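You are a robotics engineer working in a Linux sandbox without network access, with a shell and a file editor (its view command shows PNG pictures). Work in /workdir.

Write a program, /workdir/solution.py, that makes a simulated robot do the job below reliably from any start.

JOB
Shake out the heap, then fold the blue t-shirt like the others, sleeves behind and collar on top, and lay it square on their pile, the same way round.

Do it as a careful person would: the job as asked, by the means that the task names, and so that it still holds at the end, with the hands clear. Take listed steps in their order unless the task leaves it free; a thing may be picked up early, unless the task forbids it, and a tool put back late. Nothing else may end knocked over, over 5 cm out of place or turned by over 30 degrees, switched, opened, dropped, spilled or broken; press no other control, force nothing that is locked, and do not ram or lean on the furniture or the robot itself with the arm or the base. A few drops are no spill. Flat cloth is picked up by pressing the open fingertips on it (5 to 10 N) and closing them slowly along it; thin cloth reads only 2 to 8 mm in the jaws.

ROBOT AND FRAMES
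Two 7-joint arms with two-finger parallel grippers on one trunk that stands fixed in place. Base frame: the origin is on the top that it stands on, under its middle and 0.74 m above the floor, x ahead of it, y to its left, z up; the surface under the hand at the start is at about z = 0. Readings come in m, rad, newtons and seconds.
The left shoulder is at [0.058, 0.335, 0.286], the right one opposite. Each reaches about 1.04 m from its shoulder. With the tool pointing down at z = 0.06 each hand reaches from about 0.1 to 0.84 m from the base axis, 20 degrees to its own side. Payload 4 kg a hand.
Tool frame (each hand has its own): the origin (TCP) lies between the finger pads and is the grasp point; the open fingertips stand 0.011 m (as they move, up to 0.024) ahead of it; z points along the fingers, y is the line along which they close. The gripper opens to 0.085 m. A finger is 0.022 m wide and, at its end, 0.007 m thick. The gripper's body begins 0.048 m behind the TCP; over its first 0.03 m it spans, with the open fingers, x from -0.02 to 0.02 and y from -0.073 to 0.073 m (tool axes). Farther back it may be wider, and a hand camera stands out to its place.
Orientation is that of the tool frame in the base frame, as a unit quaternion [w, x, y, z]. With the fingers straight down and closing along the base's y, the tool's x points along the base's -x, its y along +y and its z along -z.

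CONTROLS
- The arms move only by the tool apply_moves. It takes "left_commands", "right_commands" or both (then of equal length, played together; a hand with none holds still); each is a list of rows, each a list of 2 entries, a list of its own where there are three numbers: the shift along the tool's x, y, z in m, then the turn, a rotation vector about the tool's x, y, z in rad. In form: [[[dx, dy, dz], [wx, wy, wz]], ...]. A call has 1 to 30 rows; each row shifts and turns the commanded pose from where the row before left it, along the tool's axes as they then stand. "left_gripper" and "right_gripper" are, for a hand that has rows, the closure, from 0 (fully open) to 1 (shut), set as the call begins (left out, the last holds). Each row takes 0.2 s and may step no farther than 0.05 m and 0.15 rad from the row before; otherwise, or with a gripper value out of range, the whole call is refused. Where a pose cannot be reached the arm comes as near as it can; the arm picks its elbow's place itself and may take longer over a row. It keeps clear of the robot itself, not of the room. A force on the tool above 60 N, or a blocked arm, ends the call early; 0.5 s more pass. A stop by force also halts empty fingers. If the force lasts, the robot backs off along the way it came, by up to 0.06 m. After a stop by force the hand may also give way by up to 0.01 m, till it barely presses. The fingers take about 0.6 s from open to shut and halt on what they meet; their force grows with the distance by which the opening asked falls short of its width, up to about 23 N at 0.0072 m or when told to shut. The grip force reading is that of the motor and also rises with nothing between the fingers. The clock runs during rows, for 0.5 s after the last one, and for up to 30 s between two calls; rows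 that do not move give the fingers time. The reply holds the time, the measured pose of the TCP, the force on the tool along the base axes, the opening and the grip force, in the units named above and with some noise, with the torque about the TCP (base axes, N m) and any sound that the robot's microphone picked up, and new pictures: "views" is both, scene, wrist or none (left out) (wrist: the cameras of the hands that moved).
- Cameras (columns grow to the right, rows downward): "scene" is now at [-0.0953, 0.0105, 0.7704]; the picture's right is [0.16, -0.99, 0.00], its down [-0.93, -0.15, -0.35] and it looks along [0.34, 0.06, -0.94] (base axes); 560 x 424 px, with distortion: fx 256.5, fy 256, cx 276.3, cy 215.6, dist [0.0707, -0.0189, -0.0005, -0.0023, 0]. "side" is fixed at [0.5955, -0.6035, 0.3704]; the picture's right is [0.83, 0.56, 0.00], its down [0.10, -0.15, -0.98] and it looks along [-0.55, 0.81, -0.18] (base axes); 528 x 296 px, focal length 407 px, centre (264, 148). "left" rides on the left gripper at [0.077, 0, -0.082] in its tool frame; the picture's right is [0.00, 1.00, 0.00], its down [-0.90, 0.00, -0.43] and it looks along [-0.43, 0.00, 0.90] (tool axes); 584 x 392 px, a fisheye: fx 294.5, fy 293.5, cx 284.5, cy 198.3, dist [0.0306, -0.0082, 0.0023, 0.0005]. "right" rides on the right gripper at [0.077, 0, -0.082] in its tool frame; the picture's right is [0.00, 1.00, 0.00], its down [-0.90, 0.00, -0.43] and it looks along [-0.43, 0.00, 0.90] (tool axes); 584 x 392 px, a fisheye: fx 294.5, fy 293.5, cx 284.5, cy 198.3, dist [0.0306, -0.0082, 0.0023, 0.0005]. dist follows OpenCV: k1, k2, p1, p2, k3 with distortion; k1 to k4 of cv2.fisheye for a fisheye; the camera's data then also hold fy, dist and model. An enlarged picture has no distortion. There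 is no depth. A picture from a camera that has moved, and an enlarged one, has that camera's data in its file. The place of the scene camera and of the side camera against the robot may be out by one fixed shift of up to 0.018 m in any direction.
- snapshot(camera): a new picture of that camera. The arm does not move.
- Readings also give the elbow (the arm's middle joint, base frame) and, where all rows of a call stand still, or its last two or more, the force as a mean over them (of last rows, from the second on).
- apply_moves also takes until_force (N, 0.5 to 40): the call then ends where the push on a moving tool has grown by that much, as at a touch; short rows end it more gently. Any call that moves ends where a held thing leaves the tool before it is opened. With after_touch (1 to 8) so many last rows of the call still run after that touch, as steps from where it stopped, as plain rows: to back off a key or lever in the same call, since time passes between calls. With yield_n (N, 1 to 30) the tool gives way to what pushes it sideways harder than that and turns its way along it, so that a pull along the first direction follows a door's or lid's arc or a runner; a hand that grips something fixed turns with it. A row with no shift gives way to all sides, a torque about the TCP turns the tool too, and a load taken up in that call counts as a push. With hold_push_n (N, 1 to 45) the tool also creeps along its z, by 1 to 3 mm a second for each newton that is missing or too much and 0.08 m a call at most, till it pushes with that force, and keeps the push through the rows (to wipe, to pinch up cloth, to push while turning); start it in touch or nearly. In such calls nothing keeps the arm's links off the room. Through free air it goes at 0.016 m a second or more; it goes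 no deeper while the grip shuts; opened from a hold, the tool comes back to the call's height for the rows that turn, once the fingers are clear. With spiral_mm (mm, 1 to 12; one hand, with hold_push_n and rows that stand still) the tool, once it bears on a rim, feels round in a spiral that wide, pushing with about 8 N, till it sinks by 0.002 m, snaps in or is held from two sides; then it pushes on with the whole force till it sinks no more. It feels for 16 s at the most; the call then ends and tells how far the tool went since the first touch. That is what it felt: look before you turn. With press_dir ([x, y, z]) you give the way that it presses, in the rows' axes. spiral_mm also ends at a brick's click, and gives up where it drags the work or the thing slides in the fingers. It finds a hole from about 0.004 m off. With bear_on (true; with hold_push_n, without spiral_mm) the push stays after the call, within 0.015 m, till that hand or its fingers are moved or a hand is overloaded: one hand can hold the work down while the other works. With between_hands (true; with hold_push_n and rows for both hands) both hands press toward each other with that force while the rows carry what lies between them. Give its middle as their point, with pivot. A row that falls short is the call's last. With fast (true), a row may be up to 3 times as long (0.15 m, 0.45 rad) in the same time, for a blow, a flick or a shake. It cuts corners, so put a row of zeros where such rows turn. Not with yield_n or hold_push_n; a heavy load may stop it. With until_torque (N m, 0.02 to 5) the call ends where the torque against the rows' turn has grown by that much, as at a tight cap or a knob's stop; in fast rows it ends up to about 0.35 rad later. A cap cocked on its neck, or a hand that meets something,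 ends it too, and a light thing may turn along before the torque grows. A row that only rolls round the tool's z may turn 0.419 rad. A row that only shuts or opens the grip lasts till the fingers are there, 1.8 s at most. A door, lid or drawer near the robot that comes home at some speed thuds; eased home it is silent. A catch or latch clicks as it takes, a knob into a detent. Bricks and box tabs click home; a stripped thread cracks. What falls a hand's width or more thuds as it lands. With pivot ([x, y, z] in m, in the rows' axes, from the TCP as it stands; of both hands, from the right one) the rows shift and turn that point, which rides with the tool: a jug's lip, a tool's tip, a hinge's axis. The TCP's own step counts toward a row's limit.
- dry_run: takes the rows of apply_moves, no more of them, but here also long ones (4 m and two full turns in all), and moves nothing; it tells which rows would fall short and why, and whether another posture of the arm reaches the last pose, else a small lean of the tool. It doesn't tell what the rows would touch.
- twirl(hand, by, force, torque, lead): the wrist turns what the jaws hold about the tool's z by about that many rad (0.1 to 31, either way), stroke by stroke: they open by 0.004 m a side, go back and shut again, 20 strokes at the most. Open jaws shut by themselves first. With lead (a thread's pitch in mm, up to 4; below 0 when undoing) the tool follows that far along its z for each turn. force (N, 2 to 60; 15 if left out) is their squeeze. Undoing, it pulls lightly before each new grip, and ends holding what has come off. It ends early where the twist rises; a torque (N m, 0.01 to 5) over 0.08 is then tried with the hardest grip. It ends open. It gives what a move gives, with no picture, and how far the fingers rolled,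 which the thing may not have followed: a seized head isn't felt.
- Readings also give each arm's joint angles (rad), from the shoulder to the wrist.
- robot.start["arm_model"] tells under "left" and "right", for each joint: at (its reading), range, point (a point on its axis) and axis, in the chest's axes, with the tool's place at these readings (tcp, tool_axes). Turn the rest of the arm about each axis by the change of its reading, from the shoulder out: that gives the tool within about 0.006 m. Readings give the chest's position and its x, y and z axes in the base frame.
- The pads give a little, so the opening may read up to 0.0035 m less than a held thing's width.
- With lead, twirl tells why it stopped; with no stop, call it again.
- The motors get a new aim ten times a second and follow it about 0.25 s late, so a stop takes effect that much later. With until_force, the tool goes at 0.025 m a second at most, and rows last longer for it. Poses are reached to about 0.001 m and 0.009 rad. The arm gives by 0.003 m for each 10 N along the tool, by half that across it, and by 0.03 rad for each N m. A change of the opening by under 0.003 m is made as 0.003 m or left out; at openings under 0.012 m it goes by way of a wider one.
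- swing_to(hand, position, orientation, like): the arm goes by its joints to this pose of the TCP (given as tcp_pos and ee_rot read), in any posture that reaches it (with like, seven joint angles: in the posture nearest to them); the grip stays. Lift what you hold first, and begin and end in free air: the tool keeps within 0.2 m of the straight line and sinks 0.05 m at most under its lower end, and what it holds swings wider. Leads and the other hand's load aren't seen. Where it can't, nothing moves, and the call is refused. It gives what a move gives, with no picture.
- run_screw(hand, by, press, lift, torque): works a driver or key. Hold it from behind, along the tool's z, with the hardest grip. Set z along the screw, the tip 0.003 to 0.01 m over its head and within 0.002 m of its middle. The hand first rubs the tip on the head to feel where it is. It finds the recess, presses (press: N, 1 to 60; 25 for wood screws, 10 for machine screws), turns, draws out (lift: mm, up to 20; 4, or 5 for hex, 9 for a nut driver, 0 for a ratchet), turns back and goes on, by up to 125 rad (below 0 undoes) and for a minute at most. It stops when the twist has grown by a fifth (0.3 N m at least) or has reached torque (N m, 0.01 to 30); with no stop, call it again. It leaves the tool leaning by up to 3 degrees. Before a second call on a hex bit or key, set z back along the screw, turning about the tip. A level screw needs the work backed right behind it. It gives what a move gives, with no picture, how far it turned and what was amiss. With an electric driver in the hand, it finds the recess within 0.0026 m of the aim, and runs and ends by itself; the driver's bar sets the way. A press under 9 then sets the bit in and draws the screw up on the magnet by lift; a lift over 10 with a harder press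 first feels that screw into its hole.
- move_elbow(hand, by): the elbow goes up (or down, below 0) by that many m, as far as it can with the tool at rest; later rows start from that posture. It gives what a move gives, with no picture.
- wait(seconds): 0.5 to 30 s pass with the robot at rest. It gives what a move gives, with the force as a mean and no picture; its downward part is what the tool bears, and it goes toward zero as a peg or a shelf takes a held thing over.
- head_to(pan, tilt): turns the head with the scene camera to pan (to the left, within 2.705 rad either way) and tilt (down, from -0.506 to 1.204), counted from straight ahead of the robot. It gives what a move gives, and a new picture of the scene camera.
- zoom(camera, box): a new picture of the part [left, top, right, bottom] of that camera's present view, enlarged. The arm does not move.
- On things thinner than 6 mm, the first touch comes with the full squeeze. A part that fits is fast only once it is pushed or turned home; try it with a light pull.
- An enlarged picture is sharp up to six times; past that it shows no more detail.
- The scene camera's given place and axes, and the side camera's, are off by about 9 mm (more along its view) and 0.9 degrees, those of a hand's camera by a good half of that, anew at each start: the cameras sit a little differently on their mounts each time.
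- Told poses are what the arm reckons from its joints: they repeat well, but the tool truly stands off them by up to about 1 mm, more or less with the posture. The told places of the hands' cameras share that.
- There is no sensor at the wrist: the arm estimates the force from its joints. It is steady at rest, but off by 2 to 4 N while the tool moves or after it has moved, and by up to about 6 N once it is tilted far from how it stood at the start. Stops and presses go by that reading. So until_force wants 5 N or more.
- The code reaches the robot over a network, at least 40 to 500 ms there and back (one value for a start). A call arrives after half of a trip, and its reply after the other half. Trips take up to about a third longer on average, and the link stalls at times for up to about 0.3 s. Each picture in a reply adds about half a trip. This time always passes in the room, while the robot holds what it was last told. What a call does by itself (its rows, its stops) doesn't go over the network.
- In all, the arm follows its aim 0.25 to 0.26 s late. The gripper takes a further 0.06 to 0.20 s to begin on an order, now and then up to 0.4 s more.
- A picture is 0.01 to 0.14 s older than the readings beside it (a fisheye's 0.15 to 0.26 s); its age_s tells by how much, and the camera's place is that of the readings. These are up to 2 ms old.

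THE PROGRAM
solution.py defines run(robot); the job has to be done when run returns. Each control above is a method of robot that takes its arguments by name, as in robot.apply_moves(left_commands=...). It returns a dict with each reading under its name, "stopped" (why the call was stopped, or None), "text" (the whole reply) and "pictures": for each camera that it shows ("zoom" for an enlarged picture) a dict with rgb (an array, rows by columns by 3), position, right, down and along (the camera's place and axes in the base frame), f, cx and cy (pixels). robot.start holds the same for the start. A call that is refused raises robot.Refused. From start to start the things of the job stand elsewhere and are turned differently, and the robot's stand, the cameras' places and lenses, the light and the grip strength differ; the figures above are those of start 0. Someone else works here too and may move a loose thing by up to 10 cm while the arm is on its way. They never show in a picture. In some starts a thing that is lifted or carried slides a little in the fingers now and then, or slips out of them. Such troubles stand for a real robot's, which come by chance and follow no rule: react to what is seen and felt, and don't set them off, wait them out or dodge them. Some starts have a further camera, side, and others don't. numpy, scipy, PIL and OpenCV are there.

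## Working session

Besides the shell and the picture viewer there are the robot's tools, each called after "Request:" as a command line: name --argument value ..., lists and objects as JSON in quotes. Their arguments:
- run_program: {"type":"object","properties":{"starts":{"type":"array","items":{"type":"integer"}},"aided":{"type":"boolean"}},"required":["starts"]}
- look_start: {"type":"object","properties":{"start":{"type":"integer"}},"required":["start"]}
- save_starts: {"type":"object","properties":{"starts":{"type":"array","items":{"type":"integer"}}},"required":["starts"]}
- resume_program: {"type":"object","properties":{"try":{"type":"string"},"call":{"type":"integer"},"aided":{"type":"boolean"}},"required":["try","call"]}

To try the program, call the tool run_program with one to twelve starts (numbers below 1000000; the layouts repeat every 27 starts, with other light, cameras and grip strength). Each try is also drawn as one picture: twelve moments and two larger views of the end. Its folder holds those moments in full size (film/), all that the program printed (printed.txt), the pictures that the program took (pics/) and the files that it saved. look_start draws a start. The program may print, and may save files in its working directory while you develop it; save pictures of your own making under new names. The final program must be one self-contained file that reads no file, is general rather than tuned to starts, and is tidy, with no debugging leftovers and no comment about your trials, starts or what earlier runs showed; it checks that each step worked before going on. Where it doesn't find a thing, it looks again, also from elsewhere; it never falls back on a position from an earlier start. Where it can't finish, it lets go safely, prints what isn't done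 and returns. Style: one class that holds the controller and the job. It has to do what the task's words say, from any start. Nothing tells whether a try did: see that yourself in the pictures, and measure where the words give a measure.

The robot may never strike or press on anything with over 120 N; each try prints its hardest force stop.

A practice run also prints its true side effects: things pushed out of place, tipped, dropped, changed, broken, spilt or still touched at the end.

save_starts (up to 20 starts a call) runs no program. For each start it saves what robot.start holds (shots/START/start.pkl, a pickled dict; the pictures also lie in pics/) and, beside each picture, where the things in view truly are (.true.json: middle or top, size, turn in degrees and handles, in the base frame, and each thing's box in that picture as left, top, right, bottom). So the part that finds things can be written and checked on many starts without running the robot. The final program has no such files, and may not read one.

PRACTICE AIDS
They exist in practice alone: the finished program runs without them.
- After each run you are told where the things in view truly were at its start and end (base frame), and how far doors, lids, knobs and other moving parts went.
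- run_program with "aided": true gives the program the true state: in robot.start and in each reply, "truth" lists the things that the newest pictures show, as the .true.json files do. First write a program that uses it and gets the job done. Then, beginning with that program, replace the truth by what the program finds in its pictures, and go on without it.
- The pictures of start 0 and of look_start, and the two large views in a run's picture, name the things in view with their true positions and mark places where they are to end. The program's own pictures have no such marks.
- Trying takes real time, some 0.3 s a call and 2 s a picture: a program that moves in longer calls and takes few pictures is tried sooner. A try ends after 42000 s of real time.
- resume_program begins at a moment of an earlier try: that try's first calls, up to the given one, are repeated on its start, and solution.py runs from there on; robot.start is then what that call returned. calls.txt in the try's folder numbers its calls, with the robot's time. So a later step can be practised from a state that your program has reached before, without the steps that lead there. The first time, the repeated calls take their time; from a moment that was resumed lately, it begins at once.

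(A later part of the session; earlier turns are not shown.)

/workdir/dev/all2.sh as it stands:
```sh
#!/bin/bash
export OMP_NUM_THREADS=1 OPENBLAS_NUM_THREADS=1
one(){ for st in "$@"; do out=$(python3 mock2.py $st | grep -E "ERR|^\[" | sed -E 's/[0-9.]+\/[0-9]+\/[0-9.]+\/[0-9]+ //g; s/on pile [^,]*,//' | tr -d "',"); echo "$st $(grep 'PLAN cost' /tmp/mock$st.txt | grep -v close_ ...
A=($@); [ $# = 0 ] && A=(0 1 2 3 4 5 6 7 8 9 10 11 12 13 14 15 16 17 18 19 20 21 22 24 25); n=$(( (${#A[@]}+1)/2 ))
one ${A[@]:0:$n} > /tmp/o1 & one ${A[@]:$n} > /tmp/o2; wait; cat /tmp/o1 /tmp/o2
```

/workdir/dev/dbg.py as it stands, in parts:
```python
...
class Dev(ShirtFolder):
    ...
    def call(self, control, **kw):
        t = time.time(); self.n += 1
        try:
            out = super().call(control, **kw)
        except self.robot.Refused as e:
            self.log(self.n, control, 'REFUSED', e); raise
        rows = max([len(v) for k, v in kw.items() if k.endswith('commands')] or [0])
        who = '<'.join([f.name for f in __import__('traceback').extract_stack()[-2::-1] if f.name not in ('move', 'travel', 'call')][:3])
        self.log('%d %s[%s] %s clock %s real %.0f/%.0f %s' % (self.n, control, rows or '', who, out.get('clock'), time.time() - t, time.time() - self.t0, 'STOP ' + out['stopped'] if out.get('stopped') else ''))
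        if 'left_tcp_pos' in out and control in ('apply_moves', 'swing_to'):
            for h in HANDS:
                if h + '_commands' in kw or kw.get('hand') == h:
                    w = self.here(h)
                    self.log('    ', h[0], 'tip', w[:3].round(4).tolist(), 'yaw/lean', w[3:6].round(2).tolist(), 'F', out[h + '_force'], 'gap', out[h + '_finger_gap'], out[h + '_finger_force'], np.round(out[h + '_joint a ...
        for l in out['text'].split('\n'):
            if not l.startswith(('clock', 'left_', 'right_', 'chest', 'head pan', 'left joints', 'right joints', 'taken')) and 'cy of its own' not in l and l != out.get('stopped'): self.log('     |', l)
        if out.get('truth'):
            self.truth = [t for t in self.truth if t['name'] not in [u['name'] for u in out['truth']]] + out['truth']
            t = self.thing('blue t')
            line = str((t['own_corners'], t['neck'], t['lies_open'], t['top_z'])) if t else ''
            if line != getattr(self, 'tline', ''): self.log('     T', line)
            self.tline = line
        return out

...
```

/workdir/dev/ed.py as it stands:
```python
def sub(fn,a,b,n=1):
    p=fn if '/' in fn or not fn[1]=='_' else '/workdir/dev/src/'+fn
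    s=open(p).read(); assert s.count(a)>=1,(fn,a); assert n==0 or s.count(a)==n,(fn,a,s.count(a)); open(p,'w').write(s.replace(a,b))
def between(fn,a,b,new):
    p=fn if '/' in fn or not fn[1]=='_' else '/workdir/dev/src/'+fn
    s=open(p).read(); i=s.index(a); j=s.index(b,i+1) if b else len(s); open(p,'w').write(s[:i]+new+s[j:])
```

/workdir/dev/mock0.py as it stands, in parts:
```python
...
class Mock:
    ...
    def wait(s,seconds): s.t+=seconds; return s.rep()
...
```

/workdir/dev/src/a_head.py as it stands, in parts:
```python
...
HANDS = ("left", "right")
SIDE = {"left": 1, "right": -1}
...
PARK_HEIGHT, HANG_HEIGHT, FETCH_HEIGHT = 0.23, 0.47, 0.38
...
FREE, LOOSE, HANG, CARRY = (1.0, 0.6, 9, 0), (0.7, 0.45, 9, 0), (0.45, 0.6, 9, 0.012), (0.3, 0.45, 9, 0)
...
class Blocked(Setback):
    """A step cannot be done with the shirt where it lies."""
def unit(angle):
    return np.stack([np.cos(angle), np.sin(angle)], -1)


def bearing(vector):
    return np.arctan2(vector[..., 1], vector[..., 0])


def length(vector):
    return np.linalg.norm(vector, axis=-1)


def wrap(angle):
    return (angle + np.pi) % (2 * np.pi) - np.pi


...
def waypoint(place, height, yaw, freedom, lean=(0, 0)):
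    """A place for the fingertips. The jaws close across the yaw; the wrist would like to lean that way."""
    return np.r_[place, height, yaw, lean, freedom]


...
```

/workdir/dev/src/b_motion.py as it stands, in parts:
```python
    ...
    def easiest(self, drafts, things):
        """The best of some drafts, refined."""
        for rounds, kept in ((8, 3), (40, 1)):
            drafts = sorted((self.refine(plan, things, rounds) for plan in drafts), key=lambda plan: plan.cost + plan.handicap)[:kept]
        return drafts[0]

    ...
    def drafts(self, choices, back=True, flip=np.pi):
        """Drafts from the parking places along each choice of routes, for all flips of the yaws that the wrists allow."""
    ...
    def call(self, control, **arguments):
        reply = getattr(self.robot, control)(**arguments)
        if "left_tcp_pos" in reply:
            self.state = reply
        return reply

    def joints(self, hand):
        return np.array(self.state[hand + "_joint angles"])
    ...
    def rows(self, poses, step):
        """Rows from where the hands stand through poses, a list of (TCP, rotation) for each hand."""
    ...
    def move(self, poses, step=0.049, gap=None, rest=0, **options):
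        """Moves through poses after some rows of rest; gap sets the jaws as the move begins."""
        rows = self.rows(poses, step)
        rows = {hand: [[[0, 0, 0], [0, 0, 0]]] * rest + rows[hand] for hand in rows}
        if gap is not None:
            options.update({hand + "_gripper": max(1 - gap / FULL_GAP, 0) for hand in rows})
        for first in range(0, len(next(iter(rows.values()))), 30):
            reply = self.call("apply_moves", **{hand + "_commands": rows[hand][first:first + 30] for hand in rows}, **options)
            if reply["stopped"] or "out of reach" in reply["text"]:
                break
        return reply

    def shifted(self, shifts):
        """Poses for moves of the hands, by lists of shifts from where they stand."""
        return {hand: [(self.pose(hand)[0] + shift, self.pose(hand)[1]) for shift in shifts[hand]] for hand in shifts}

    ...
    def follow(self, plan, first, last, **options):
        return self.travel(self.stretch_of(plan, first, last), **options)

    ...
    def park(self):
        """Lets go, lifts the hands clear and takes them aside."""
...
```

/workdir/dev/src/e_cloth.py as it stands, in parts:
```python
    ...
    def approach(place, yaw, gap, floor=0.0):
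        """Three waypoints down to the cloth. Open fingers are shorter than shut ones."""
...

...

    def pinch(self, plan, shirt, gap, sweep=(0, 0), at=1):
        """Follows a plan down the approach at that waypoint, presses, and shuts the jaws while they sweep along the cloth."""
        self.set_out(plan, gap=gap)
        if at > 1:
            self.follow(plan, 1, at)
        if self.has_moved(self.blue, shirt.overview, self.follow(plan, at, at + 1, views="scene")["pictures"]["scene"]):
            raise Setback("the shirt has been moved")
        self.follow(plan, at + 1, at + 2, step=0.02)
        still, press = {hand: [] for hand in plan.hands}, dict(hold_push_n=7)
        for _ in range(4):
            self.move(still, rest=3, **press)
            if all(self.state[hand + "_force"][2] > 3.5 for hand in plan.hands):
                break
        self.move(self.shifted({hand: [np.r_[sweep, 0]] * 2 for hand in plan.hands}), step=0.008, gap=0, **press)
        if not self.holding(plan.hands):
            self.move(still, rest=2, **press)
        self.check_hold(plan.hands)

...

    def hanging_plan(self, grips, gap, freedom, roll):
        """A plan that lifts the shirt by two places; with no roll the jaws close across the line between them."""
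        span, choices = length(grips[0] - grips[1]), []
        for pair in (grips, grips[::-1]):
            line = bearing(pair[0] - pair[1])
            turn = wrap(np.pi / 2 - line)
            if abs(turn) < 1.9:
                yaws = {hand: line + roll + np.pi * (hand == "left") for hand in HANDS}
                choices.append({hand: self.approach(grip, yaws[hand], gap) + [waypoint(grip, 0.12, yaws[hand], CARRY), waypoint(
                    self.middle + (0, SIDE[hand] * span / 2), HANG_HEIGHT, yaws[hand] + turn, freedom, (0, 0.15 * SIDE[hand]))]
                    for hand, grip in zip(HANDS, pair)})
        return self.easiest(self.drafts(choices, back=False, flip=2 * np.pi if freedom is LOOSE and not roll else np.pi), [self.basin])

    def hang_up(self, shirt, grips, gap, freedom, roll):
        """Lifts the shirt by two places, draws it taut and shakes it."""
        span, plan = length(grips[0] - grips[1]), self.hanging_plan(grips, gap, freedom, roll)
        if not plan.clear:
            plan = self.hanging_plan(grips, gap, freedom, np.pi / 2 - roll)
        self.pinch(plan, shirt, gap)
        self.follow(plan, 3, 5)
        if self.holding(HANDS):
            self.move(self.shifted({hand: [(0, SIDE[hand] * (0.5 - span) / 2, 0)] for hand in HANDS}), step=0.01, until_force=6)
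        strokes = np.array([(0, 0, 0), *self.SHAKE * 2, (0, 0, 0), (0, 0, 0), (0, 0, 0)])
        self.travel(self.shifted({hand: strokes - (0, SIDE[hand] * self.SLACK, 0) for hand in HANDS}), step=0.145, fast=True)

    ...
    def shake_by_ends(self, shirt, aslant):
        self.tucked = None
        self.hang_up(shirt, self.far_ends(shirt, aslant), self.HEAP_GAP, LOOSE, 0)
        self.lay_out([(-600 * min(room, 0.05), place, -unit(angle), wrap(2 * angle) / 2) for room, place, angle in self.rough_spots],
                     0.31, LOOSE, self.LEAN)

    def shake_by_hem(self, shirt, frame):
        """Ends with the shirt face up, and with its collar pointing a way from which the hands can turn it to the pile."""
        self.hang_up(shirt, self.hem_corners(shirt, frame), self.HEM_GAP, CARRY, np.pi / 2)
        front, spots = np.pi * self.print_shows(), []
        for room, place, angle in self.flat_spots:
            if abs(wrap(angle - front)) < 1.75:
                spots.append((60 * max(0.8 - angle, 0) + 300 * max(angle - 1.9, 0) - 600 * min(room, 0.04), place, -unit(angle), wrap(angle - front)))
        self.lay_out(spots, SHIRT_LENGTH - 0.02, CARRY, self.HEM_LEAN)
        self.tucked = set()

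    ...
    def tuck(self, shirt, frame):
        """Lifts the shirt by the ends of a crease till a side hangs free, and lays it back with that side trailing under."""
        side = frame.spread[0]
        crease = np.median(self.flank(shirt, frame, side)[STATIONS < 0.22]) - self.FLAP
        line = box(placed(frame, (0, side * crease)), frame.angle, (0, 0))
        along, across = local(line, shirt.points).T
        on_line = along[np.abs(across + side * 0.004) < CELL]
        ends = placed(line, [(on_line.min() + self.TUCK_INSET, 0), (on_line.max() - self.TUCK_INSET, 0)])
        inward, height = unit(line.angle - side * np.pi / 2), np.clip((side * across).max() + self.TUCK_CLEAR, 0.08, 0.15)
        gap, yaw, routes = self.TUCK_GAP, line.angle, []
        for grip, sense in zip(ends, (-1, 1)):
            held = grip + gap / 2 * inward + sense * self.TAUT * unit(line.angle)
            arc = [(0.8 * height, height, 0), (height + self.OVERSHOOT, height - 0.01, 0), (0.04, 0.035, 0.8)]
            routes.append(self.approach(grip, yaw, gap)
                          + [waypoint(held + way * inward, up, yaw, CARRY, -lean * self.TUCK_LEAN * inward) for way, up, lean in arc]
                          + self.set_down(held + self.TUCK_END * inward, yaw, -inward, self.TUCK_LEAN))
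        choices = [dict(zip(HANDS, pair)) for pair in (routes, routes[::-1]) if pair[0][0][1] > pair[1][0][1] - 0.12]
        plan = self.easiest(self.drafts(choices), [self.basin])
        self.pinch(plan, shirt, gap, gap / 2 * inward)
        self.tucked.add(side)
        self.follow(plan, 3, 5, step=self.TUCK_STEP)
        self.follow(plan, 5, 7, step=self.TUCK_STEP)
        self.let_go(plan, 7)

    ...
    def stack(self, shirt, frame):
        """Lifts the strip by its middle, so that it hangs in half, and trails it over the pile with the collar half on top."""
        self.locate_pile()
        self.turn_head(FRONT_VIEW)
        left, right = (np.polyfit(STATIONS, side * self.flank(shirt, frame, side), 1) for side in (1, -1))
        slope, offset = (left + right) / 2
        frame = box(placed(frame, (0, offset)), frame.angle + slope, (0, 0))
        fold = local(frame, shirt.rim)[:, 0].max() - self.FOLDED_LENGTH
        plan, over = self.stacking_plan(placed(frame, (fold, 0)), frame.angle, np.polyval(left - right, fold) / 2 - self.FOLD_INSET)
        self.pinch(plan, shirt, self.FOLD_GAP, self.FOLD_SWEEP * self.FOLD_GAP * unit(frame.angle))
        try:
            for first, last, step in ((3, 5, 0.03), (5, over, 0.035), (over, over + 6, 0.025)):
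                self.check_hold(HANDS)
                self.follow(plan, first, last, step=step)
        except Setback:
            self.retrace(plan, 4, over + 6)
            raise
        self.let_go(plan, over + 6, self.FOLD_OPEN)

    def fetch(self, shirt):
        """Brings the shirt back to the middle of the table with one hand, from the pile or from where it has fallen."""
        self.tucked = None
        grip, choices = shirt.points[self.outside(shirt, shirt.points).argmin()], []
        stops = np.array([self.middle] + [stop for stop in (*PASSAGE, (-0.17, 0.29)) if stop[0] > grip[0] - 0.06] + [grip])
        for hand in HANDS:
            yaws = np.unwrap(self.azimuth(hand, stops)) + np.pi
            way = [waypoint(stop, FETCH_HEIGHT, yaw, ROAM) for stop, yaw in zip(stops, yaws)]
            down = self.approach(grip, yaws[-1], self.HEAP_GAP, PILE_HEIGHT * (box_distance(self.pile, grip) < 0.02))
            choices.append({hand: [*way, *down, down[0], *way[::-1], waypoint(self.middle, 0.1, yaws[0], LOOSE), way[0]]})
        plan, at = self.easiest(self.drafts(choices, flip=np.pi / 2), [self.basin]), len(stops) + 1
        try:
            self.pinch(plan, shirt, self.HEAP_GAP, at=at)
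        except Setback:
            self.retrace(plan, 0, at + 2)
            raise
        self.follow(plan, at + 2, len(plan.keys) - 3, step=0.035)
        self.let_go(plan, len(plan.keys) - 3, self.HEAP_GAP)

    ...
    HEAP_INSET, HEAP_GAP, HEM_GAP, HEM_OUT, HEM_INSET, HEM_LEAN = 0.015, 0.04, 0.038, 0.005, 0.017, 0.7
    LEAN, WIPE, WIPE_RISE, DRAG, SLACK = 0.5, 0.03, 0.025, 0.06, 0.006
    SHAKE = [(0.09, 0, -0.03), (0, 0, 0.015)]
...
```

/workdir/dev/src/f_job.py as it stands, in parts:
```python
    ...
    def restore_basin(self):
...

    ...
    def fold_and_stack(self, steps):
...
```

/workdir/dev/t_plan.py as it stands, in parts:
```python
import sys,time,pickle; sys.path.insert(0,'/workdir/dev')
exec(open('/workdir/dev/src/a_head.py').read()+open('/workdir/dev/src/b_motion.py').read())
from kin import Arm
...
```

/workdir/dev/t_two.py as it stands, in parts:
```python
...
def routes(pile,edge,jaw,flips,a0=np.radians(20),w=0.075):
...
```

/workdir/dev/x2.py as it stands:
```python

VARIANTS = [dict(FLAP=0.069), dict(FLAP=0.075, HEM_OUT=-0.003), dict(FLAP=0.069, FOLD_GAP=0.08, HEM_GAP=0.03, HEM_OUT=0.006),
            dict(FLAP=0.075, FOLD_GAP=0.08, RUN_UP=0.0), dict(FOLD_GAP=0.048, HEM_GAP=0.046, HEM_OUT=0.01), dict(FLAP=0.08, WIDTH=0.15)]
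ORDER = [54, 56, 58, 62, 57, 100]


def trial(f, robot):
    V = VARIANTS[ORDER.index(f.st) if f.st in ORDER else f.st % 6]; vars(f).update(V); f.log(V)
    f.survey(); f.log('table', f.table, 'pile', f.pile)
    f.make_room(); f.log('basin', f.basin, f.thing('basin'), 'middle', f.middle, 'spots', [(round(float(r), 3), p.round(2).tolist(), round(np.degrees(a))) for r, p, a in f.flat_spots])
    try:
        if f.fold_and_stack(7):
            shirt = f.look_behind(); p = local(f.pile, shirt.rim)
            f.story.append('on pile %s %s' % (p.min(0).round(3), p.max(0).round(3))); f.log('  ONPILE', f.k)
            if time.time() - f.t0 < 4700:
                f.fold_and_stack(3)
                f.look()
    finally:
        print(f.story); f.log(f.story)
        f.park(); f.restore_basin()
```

```bash
cd /workdir/dev; python3 - <<'EOF'
from ed import *
sub('b_motion.py','''        """Moves through poses after some rows of rest; gap sets the jaws as the move begins."""
''','''        """Moves through poses after some rows of rest; gap sets the jaws as the move begins. A load goes in short stages."""
''')
sub('b_motion.py','''        for first in range(0, len(next(iter(rows.values()))), 30):
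            reply = self.call("apply_moves", **{hand + "_commands": rows[hand][first:first + 30] for hand in rows}, **options)
''','''        count, loaded = len(next(iter(rows.values()))), min(self.state[hand + "_finger_gap"] for hand in rows) < 0.012
        stage = 8 if "until_force" in options else 10 if loaded else 30
        for part in np.array_split(np.arange(count), -(-count // stage)):
            reply = self.call("apply_moves", **{hand + "_commands": [rows[hand][i] for i in part] for hand in rows}, **options)
''')
sub('b_motion.py','''        reply = getattr(self.robot, control)(**arguments)
''','''        try:
            reply = getattr(self.robot, control)(**arguments)
        except self.robot.Refused as refusal:
            self.state = self.robot.wait(seconds=0.5)
            raise Blocked(f"{control} was refused: {refusal}") from refusal
''')
sub('dbg.py','except self.robot.Refused as e:','except Blocked as e:')
sub('e_cloth.py','def pinch(self, plan, shirt, gap, sweep=(0, 0), at=1):','def pinch(self, plan, shirt, gap, sweeps, at=1):')
sub('e_cloth.py','''        self.move(self.shifted({hand: [np.r_[sweep, 0]] * 2 for hand in plan.hands}), step=0.008, gap=0, **press)
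''','''        shares = np.array([[0.34], [0.67], [1], [1]])
        self.move(self.shifted({hand: shares * np.r_[sweep, 0] for hand, sweep in zip(plan.hands, sweeps)}), gap=0, **press)
''')
sub('e_cloth.py','self.pinch(plan, shirt, gap, gap / 2 * inward)','self.pinch(plan, shirt, gap, [gap / 2 * inward] * 2)')
sub('e_cloth.py','self.FOLD_GAP, self.FOLD_SWEEP * self.FOLD_GAP * unit(frame.angle))','self.FOLD_GAP, [self.FOLD_SWEEP * self.FOLD_GAP * unit(frame.angle)] * 2)')
sub('e_cloth.py','self.pinch(plan, shirt, self.HEAP_GAP, at=at)','self.pinch(plan, shirt, self.HEAP_GAP, [(self.HEAP_SWEEP, 0)], at)')
between('e_cloth.py','''    def hanging_plan''','''        self.follow(plan, 3, 5)
''','''    def hanging_plan(self, grips, gap, sweep, freedom, roll):
        """A plan that lifts the shirt by two places; with no roll the jaws close across the line between them."""
        span, choices = length(grips[0] - grips[1]) - 2 * sweep, []
        for pair in (grips, grips[::-1]):
            line = bearing(pair[0] - pair[1])
            turn = wrap(np.pi / 2 - line)
            if abs(turn) < 1.9:
                yaws = {hand: line + roll + np.pi * (hand == "left") for hand in HANDS}
                choices.append({hand: self.approach(grip, yaws[hand], gap) + [
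                    waypoint(grip - SIDE[hand] * sweep * unit(line), 0.12, yaws[hand], CARRY),
                    waypoint(self.middle + (0, SIDE[hand] * span / 2), HANG_HEIGHT, yaws[hand] + turn, freedom, (0, 0.15 * SIDE[hand]))]
                    for hand, grip in zip(HANDS, pair)})
        return self.easiest(self.drafts(choices, back=False, flip=2 * np.pi if freedom is LOOSE and not roll else np.pi), [self.basin])

    def hang_up(self, shirt, grips, gap, sweep, freedom, roll):
        """Lifts the shirt by two places, draws it taut and shakes it."""
        span, plan = length(grips[0] - grips[1]) - 2 * sweep, self.hanging_plan(grips, gap, sweep, freedom, roll)
        if not plan.clear:
            plan = self.hanging_plan(grips, gap, sweep, freedom, np.pi / 2 - roll)
        self.pinch(plan, shirt, gap, [route[plan.keys[4], :2] - route[plan.keys[3], :2] for route in plan.routes.values()])
''')
sub('e_cloth.py','self.HEAP_GAP, LOOSE, 0)','self.HEAP_GAP, self.HEAP_SWEEP, LOOSE, 0)')
sub('e_cloth.py','self.HEM_GAP, CARRY, np.pi / 2)','self.HEM_GAP, self.HEM_SWEEP, CARRY, np.pi / 2)')
sub('e_cloth.py','''    LEAN, WIPE, WIPE_RISE, DRAG, SLACK = 0.5, 0.03, 0.025, 0.06, 0.006''','''    HEAP_SWEEP, HEM_SWEEP = 0.003, 0.004
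    LEAN, WIPE, WIPE_RISE, DRAG, SLACK = 0.5, 0.03, 0.025, 0.06, 0.009''')
sub('x2.py','HEM_GAP=0.03, HEM_OUT=0.006','HEM_GAP=0.032, HEM_OUT=0.004, HEM_SWEEP=0.014')
sub('x2.py','''            if time.time() - f.t0 < 4700:
                f.fold_and_stack(3)''','''            if time.time() - f.t0 < 5500:
                f.fold_and_stack(2)''')
sub('x2.py','''        f.park(); f.restore_basin()''','''        f.park()''')
sub('x2.py','f.fold_and_stack(7)','f.fold_and_stack(6)')
EOF
./build.sh dbg.py x2.py; ./all2.sh 2 3; grep -A12 "STEP shake_by_hem" /tmp/mock2.txt | head -5; grep -c apply_moves /tmp/mock2.txt; grep -E "apply_moves" /tmp/mock2.txt | awk '{printf "%s ", $2}' | sed 's/apply_moves//g'; python3 sheet.py 011_start56 $(ls ../runs/011_start56/pics | grep -E "scene" | tail -2 | sed 's/.png//;s/.json//' | sort -u | tr '\n' ',' | sed 's/,$//') 1 700
```

```text
2 bas:6 han:20 lay:23 han:11 lay:45 tuc:20 tuc:15 sta:68 fet:22 han:11 lay:28  short 0 miss 0   LAID 0.23 -0.19 52 [ends hem tuck tuck stack [0.432 0.162]  fetch ends]
3 bas:5 han:22 lay:20 han:10 lay:79 tuc:18 tuc:10 sta:52 fet:14 han:11 lay:20  short 0 miss 0   LAID 0.42 -0.33 112 [ends hem tuck tuck stack [0.432 0.162]  fetch ends]
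  STEP shake_by_hem
  PLAN cost 11 strain 0.6 handicap 0 hanging_plan of 4 0.5s clear {'smooth': 8}
44 swing_to[] swing<set_out<pinch clock 82.3 real 0/5 
     l tip [0.33, 0.54, 0.23] yaw/lean [3.62, -0.0, -0.1] F [0, 0, 7] gap 0.020000000000000007 0 [-0.2, 0.1, 0.4, 2.0, 0.0, 1.0, 0.1]
45 swing_to[] swing<set_out<pinch clock 85.3 real 0/5 
111
[2] [2] [14] [3] [1] [8] [7] [7] [8] [15] [15] [18] [3] [2] [3] [4] [8] [8] [8] [8] [8] [8] [7] [7] [5] [20] [15] [3] [2] [3] [4] [6] [6] [7] [6] [8] [8] [8] [8] [7] [5] [24] [15] [3] [2] [3] [4] [10] [8] [5] [18] [14] [3] [2] [3] [4] [6] [5] [10] [5] [17] [15] [3] [3] [3] [4] [6] [6] [9] [8] [8] [8] [3] [9] [5] [5] [19] [18] [15] [29] [4] [2] [3] [4] [9] [9] [9] [9] [8] [8] [8] [8] [7] [15] [12] [12] [13] [3] [2] [3] [4] [6] [6] [8] [8] [8] [8] [7] [7] [5] [20] 
```

Request:
run_program --starts '[54,56,58,62,57,100]' --aided true

```text
start 54: the program ran to its end; ended at 470 s after 159 calls; force stops 0; side effects: none; picture: runs/012_start54/film.png
truly, at the start (base frame, m): blue t-shirt middle [0.154, 0.104, 0.033], its own corners (two of the hem, then the upper outer ends) [[0.204, 0.051, 0.002], [0.155, 0.092, 0.002], [0.193, 0.202, 0.001], [0.138, 0.008, 0.001]], the middle of its top edge [0.102, 0.179, 0.002], 20% lying open; washing basin middle [0.519, 0.055, 0.043], turned -48.0 degrees
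truly, at the end (base frame, m): blue t-shirt middle [0.317, 0.04, 0.006], its own corners (two of the hem, then the upper outer ends) [[0.145, -0.101, 0.035], [0.444, -0.118, 0.026], [0.5, 0.141, 0.019], [0.184, 0.187, 0.016]], the middle of its top edge [0.347, 0.225, 0.002], 80% lying open; washing basin middle [0.312, -0.306, 0.043], turned -44.0 degrees
['0.20/99/0.00/99 ends', '0.66/16/1.39/3 hem', '0.87/9/0.89/5 hem', '0.76/99/0.00/5 hem', '1.04/99/0.00/2 hem', '0.87/8/0.89/4 hem']
real 8258 clock 469.6

start 56: the program ran to its end; ended at 362 s after 126 calls; force stops 0; side effects: none; picture: runs/012_start56/film.png
truly, at the start (base frame, m): blue t-shirt middle [0.172, 0.108, 0.033], its own corners (two of the hem, then the upper outer ends) [[0.121, 0.162, 0.002], [0.17, 0.12, 0.002], [0.133, 0.01, 0.001], [0.187, 0.204, 0.001]], the middle of its top edge [0.223, 0.033, 0.002], 20% lying open; washing basin middle [0.518, 0.023, 0.043], turned -52.0 degrees
truly, at the end (base frame, m): blue t-shirt middle [0.342, 0.081, 0.005], its own corners (two of the hem, then the upper outer ends) [[0.168, -0.13, 0.002], [0.427, -0.144, 0.001], [0.502, 0.174, 0.001], [0.171, 0.18, 0.004]], the middle of its top edge [0.369, 0.28, 0.002], 89% lying open; washing basin middle [0.32, -0.293, 0.043], turned -44.0 degrees
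['0.19/99/0.00/99 ends', '0.66/16/0.91/2 hem', '0.94/5/0.97/6 tuck', 'there is no room for the hands', '0.94/5/0.97/6 hem', '0.95/5/0.98/6 tuck', 'there is no room for the hands', '0.95/5/0.98/6 hem']
real 5817 clock 362.0

start 58: the program ran to its end; ended at 489 s after 170 calls; force stops 0; side effects: none; picture: runs/012_start58/film.png
truly, at the start (base frame, m): blue t-shirt middle [0.242, 0.037, 0.033], its own corners (two of the hem, then the upper outer ends) [[0.192, 0.091, 0.002], [0.241, 0.049, 0.002], [0.203, -0.06, 0.001], [0.258, 0.133, 0.001]], the middle of its top edge [0.294, -0.038, 0.002], 20% lying open; washing basin middle [0.563, -0.027, 0.043], turned -42.0 degrees
truly, at the end (base frame, m): blue t-shirt middle [0.464, -0.113, 0.011], its own corners (two of the hem, then the upper outer ends) [[0.314, -0.056, 0.018], [0.341, -0.278, 0.002], [0.301, -0.034, 0.001], [0.602, -0.029, 0.007]], the middle of its top edge [0.556, 0.015, 0.002], 45% lying open; washing basin middle [0.243, -0.502, 0.043], turned -45.0 degrees
['0.18/99/0.00/99 ends', '0.67/15/1.41/2 hem', '0.98/4/1.01/2 tuck', '0.75/4/1.04/8 tuck', '0.49/4/1.04/5 stack', '[0.438 0.162]', 'stopped in row 1 (left hand): the arm wa', '0.15/99/0.00/99 ends']
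real 8004 clock 489.3

start 62: the program ran to its end; ended at 379 s after 142 calls; force stops 0; side effects: none; picture: runs/012_start62/film.png
truly, at the start (base frame, m): blue t-shirt middle [0.224, 0.033, 0.033], its own corners (two of the hem, then the upper outer ends) [[0.275, -0.02, 0.002], [0.226, 0.021, 0.002], [0.263, 0.131, 0.001], [0.209, -0.063, 0.001]], the middle of its top edge [0.173, 0.109, 0.002], 20% lying open; washing basin middle [0.572, -0.043, 0.043], turned -55.0 degrees
truly, at the end (base frame, m): blue t-shirt middle [0.38, -0.073, 0.009], its own corners (two of the hem, then the upper outer ends) [[0.166, -0.148, 0.002], [0.204, -0.16, 0.002], [0.479, -0.029, 0.008], [0.491, -0.047, 0.001]], the middle of its top edge [0.564, -0.021, 0.002], 42% lying open; washing basin middle [0.255, -0.49, 0.043], turned -45.0 degrees
['0.19/99/0.00/99 ends', '0.64/16/1.36/3 hem', '0.89/7/0.92/2 tuck', '0.65/9/0.90/8 hem', '0.99/5/1.02/6 tuck', '0.73/7/1.01/11 tuck']
real 5723 clock 379.4

start 57: the program ran to its end; ended at 445 s after 176 calls; force stops 0; side effects: none; picture: runs/012_start57/film.png
truly, at the start (base frame, m): blue t-shirt middle [0.207, -0.139, 0.033], its own corners (two of the hem, then the upper outer ends) [[0.156, -0.086, 0.002], [0.206, -0.127, 0.002], [0.168, -0.237, 0.001], [0.222, -0.043, 0.001]], the middle of its top edge [0.258, -0.215, 0.002], 20% lying open; washing basin middle [0.53, -0.187, 0.043], turned -36.0 degrees
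truly, at the end (base frame, m): blue t-shirt middle [0.335, -0.038, 0.011], its own corners (two of the hem, then the upper outer ends) [[0.433, -0.173, 0.025], [0.421, -0.13, 0.005], [0.328, 0.033, 0.04], [0.152, -0.16, 0.008]], the middle of its top edge [0.304, -0.026, 0.002], 55% lying open; washing basin middle [0.216, -0.675, 0.043], turned -45.0 degrees
['0.19/99/0.00/99 ends', '0.66/16/1.39/3 hem', 'an arm fell short', '1.00/4/1.03/2 ends', 'an arm fell short', '0.18/99/0.00/99 fetch', '0.15/99/0.00/99 ends', '0.42/99/0.00/10 ends']
real 7127 clock 445.0

start 100: the program ran to its end; ended at 375 s after 143 calls; force stops 0; side effects: none; picture: runs/012_start100/film.png
truly, at the start (base frame, m): blue t-shirt middle [0.245, 0.048, 0.033], its own corners (two of the hem, then the upper outer ends) [[0.171, 0.05, 0.002], [0.235, 0.055, 0.002], [0.286, -0.049, 0.001], [0.188, 0.126, 0.001]], the middle of its top edge [0.334, 0.031, 0.002], 20% lying open; washing basin middle [0.526, 0.241, 0.043], turned 10.0 degrees
truly, at the end (base frame, m): blue t-shirt middle [-0.219, 0.111, 0.057], its own corners (two of the hem, then the upper outer ends) [[-0.307, 0.184, 0.046], [-0.217, 0.211, 0.052], [-0.254, 0.132, 0.066], [-0.276, 0.153, 0.06]], the middle of its top edge [-0.251, 0.215, 0.043], 25% lying open; folded yellow t-shirt middle [-0.21, 0.124, 0.031], turned 23.0 degrees; folded white t-shirt middle [-0.21, 0.125, 0.01], turned 22.0 degrees
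['0.19/99/0.00/99 ends', '0.67/15/0.68/3 hem', '0.98/5/1.00/3 tuck', '0.73/5/1.03/8 tuck', '0.45/4/1.02/99 stack', '[0.438 0.144]', 'an arm fell short']
ERR Blocked('swing_to was refused: it found no way there; nothing moved') 299
real 5760 clock 375.1
```

```bash
cd /workdir; ls runs | tail -20; wc -l dev/src/*; cat dev/x2.py
```

```text
009_start4
009_start8
010_start28
010_start29
010_start30
010_start34
010_start35
010_start43
011_start100
011_start54
011_start56
011_start57
011_start58
011_start62
012_start100
012_start54
012_start56
012_start57
012_start58
012_start62
  132 dev/src/a_head.py
  268 dev/src/b_motion.py
  305 dev/src/c_see.py
   69 dev/src/d_room.py
  244 dev/src/e_cloth.py
  155 dev/src/f_job.py
 1173 total

VARIANTS = [dict(FLAP=0.069), dict(FLAP=0.075, HEM_OUT=-0.003), dict(FLAP=0.069, FOLD_GAP=0.08, HEM_GAP=0.032, HEM_OUT=0.004, HEM_SWEEP=0.014),
            dict(FLAP=0.075, FOLD_GAP=0.08, RUN_UP=0.0), dict(FOLD_GAP=0.048, HEM_GAP=0.046, HEM_OUT=0.01), dict(FLAP=0.08, WIDTH=0.15)]
ORDER = [54, 56, 58, 62, 57, 100]


def trial(f, robot):
    V = VARIANTS[ORDER.index(f.st) if f.st in ORDER else f.st % 6]; vars(f).update(V); f.log(V)
    f.survey(); f.log('table', f.table, 'pile', f.pile)
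    f.make_room(); f.log('basin', f.basin, f.thing('basin'), 'middle', f.middle, 'spots', [(round(float(r), 3), p.round(2).tolist(), round(np.degrees(a))) for r, p, a in f.flat_spots])
    try:
        if f.fold_and_stack(6):
            shirt = f.look_behind(); p = local(f.pile, shirt.rim)
            f.story.append('on pile %s %s' % (p.min(0).round(3), p.max(0).round(3))); f.log('  ONPILE', f.k)
            if time.time() - f.t0 < 5500:
                f.fold_and_stack(2)
                f.look()
    finally:
        print(f.story); f.log(f.story)
        f.park()
```

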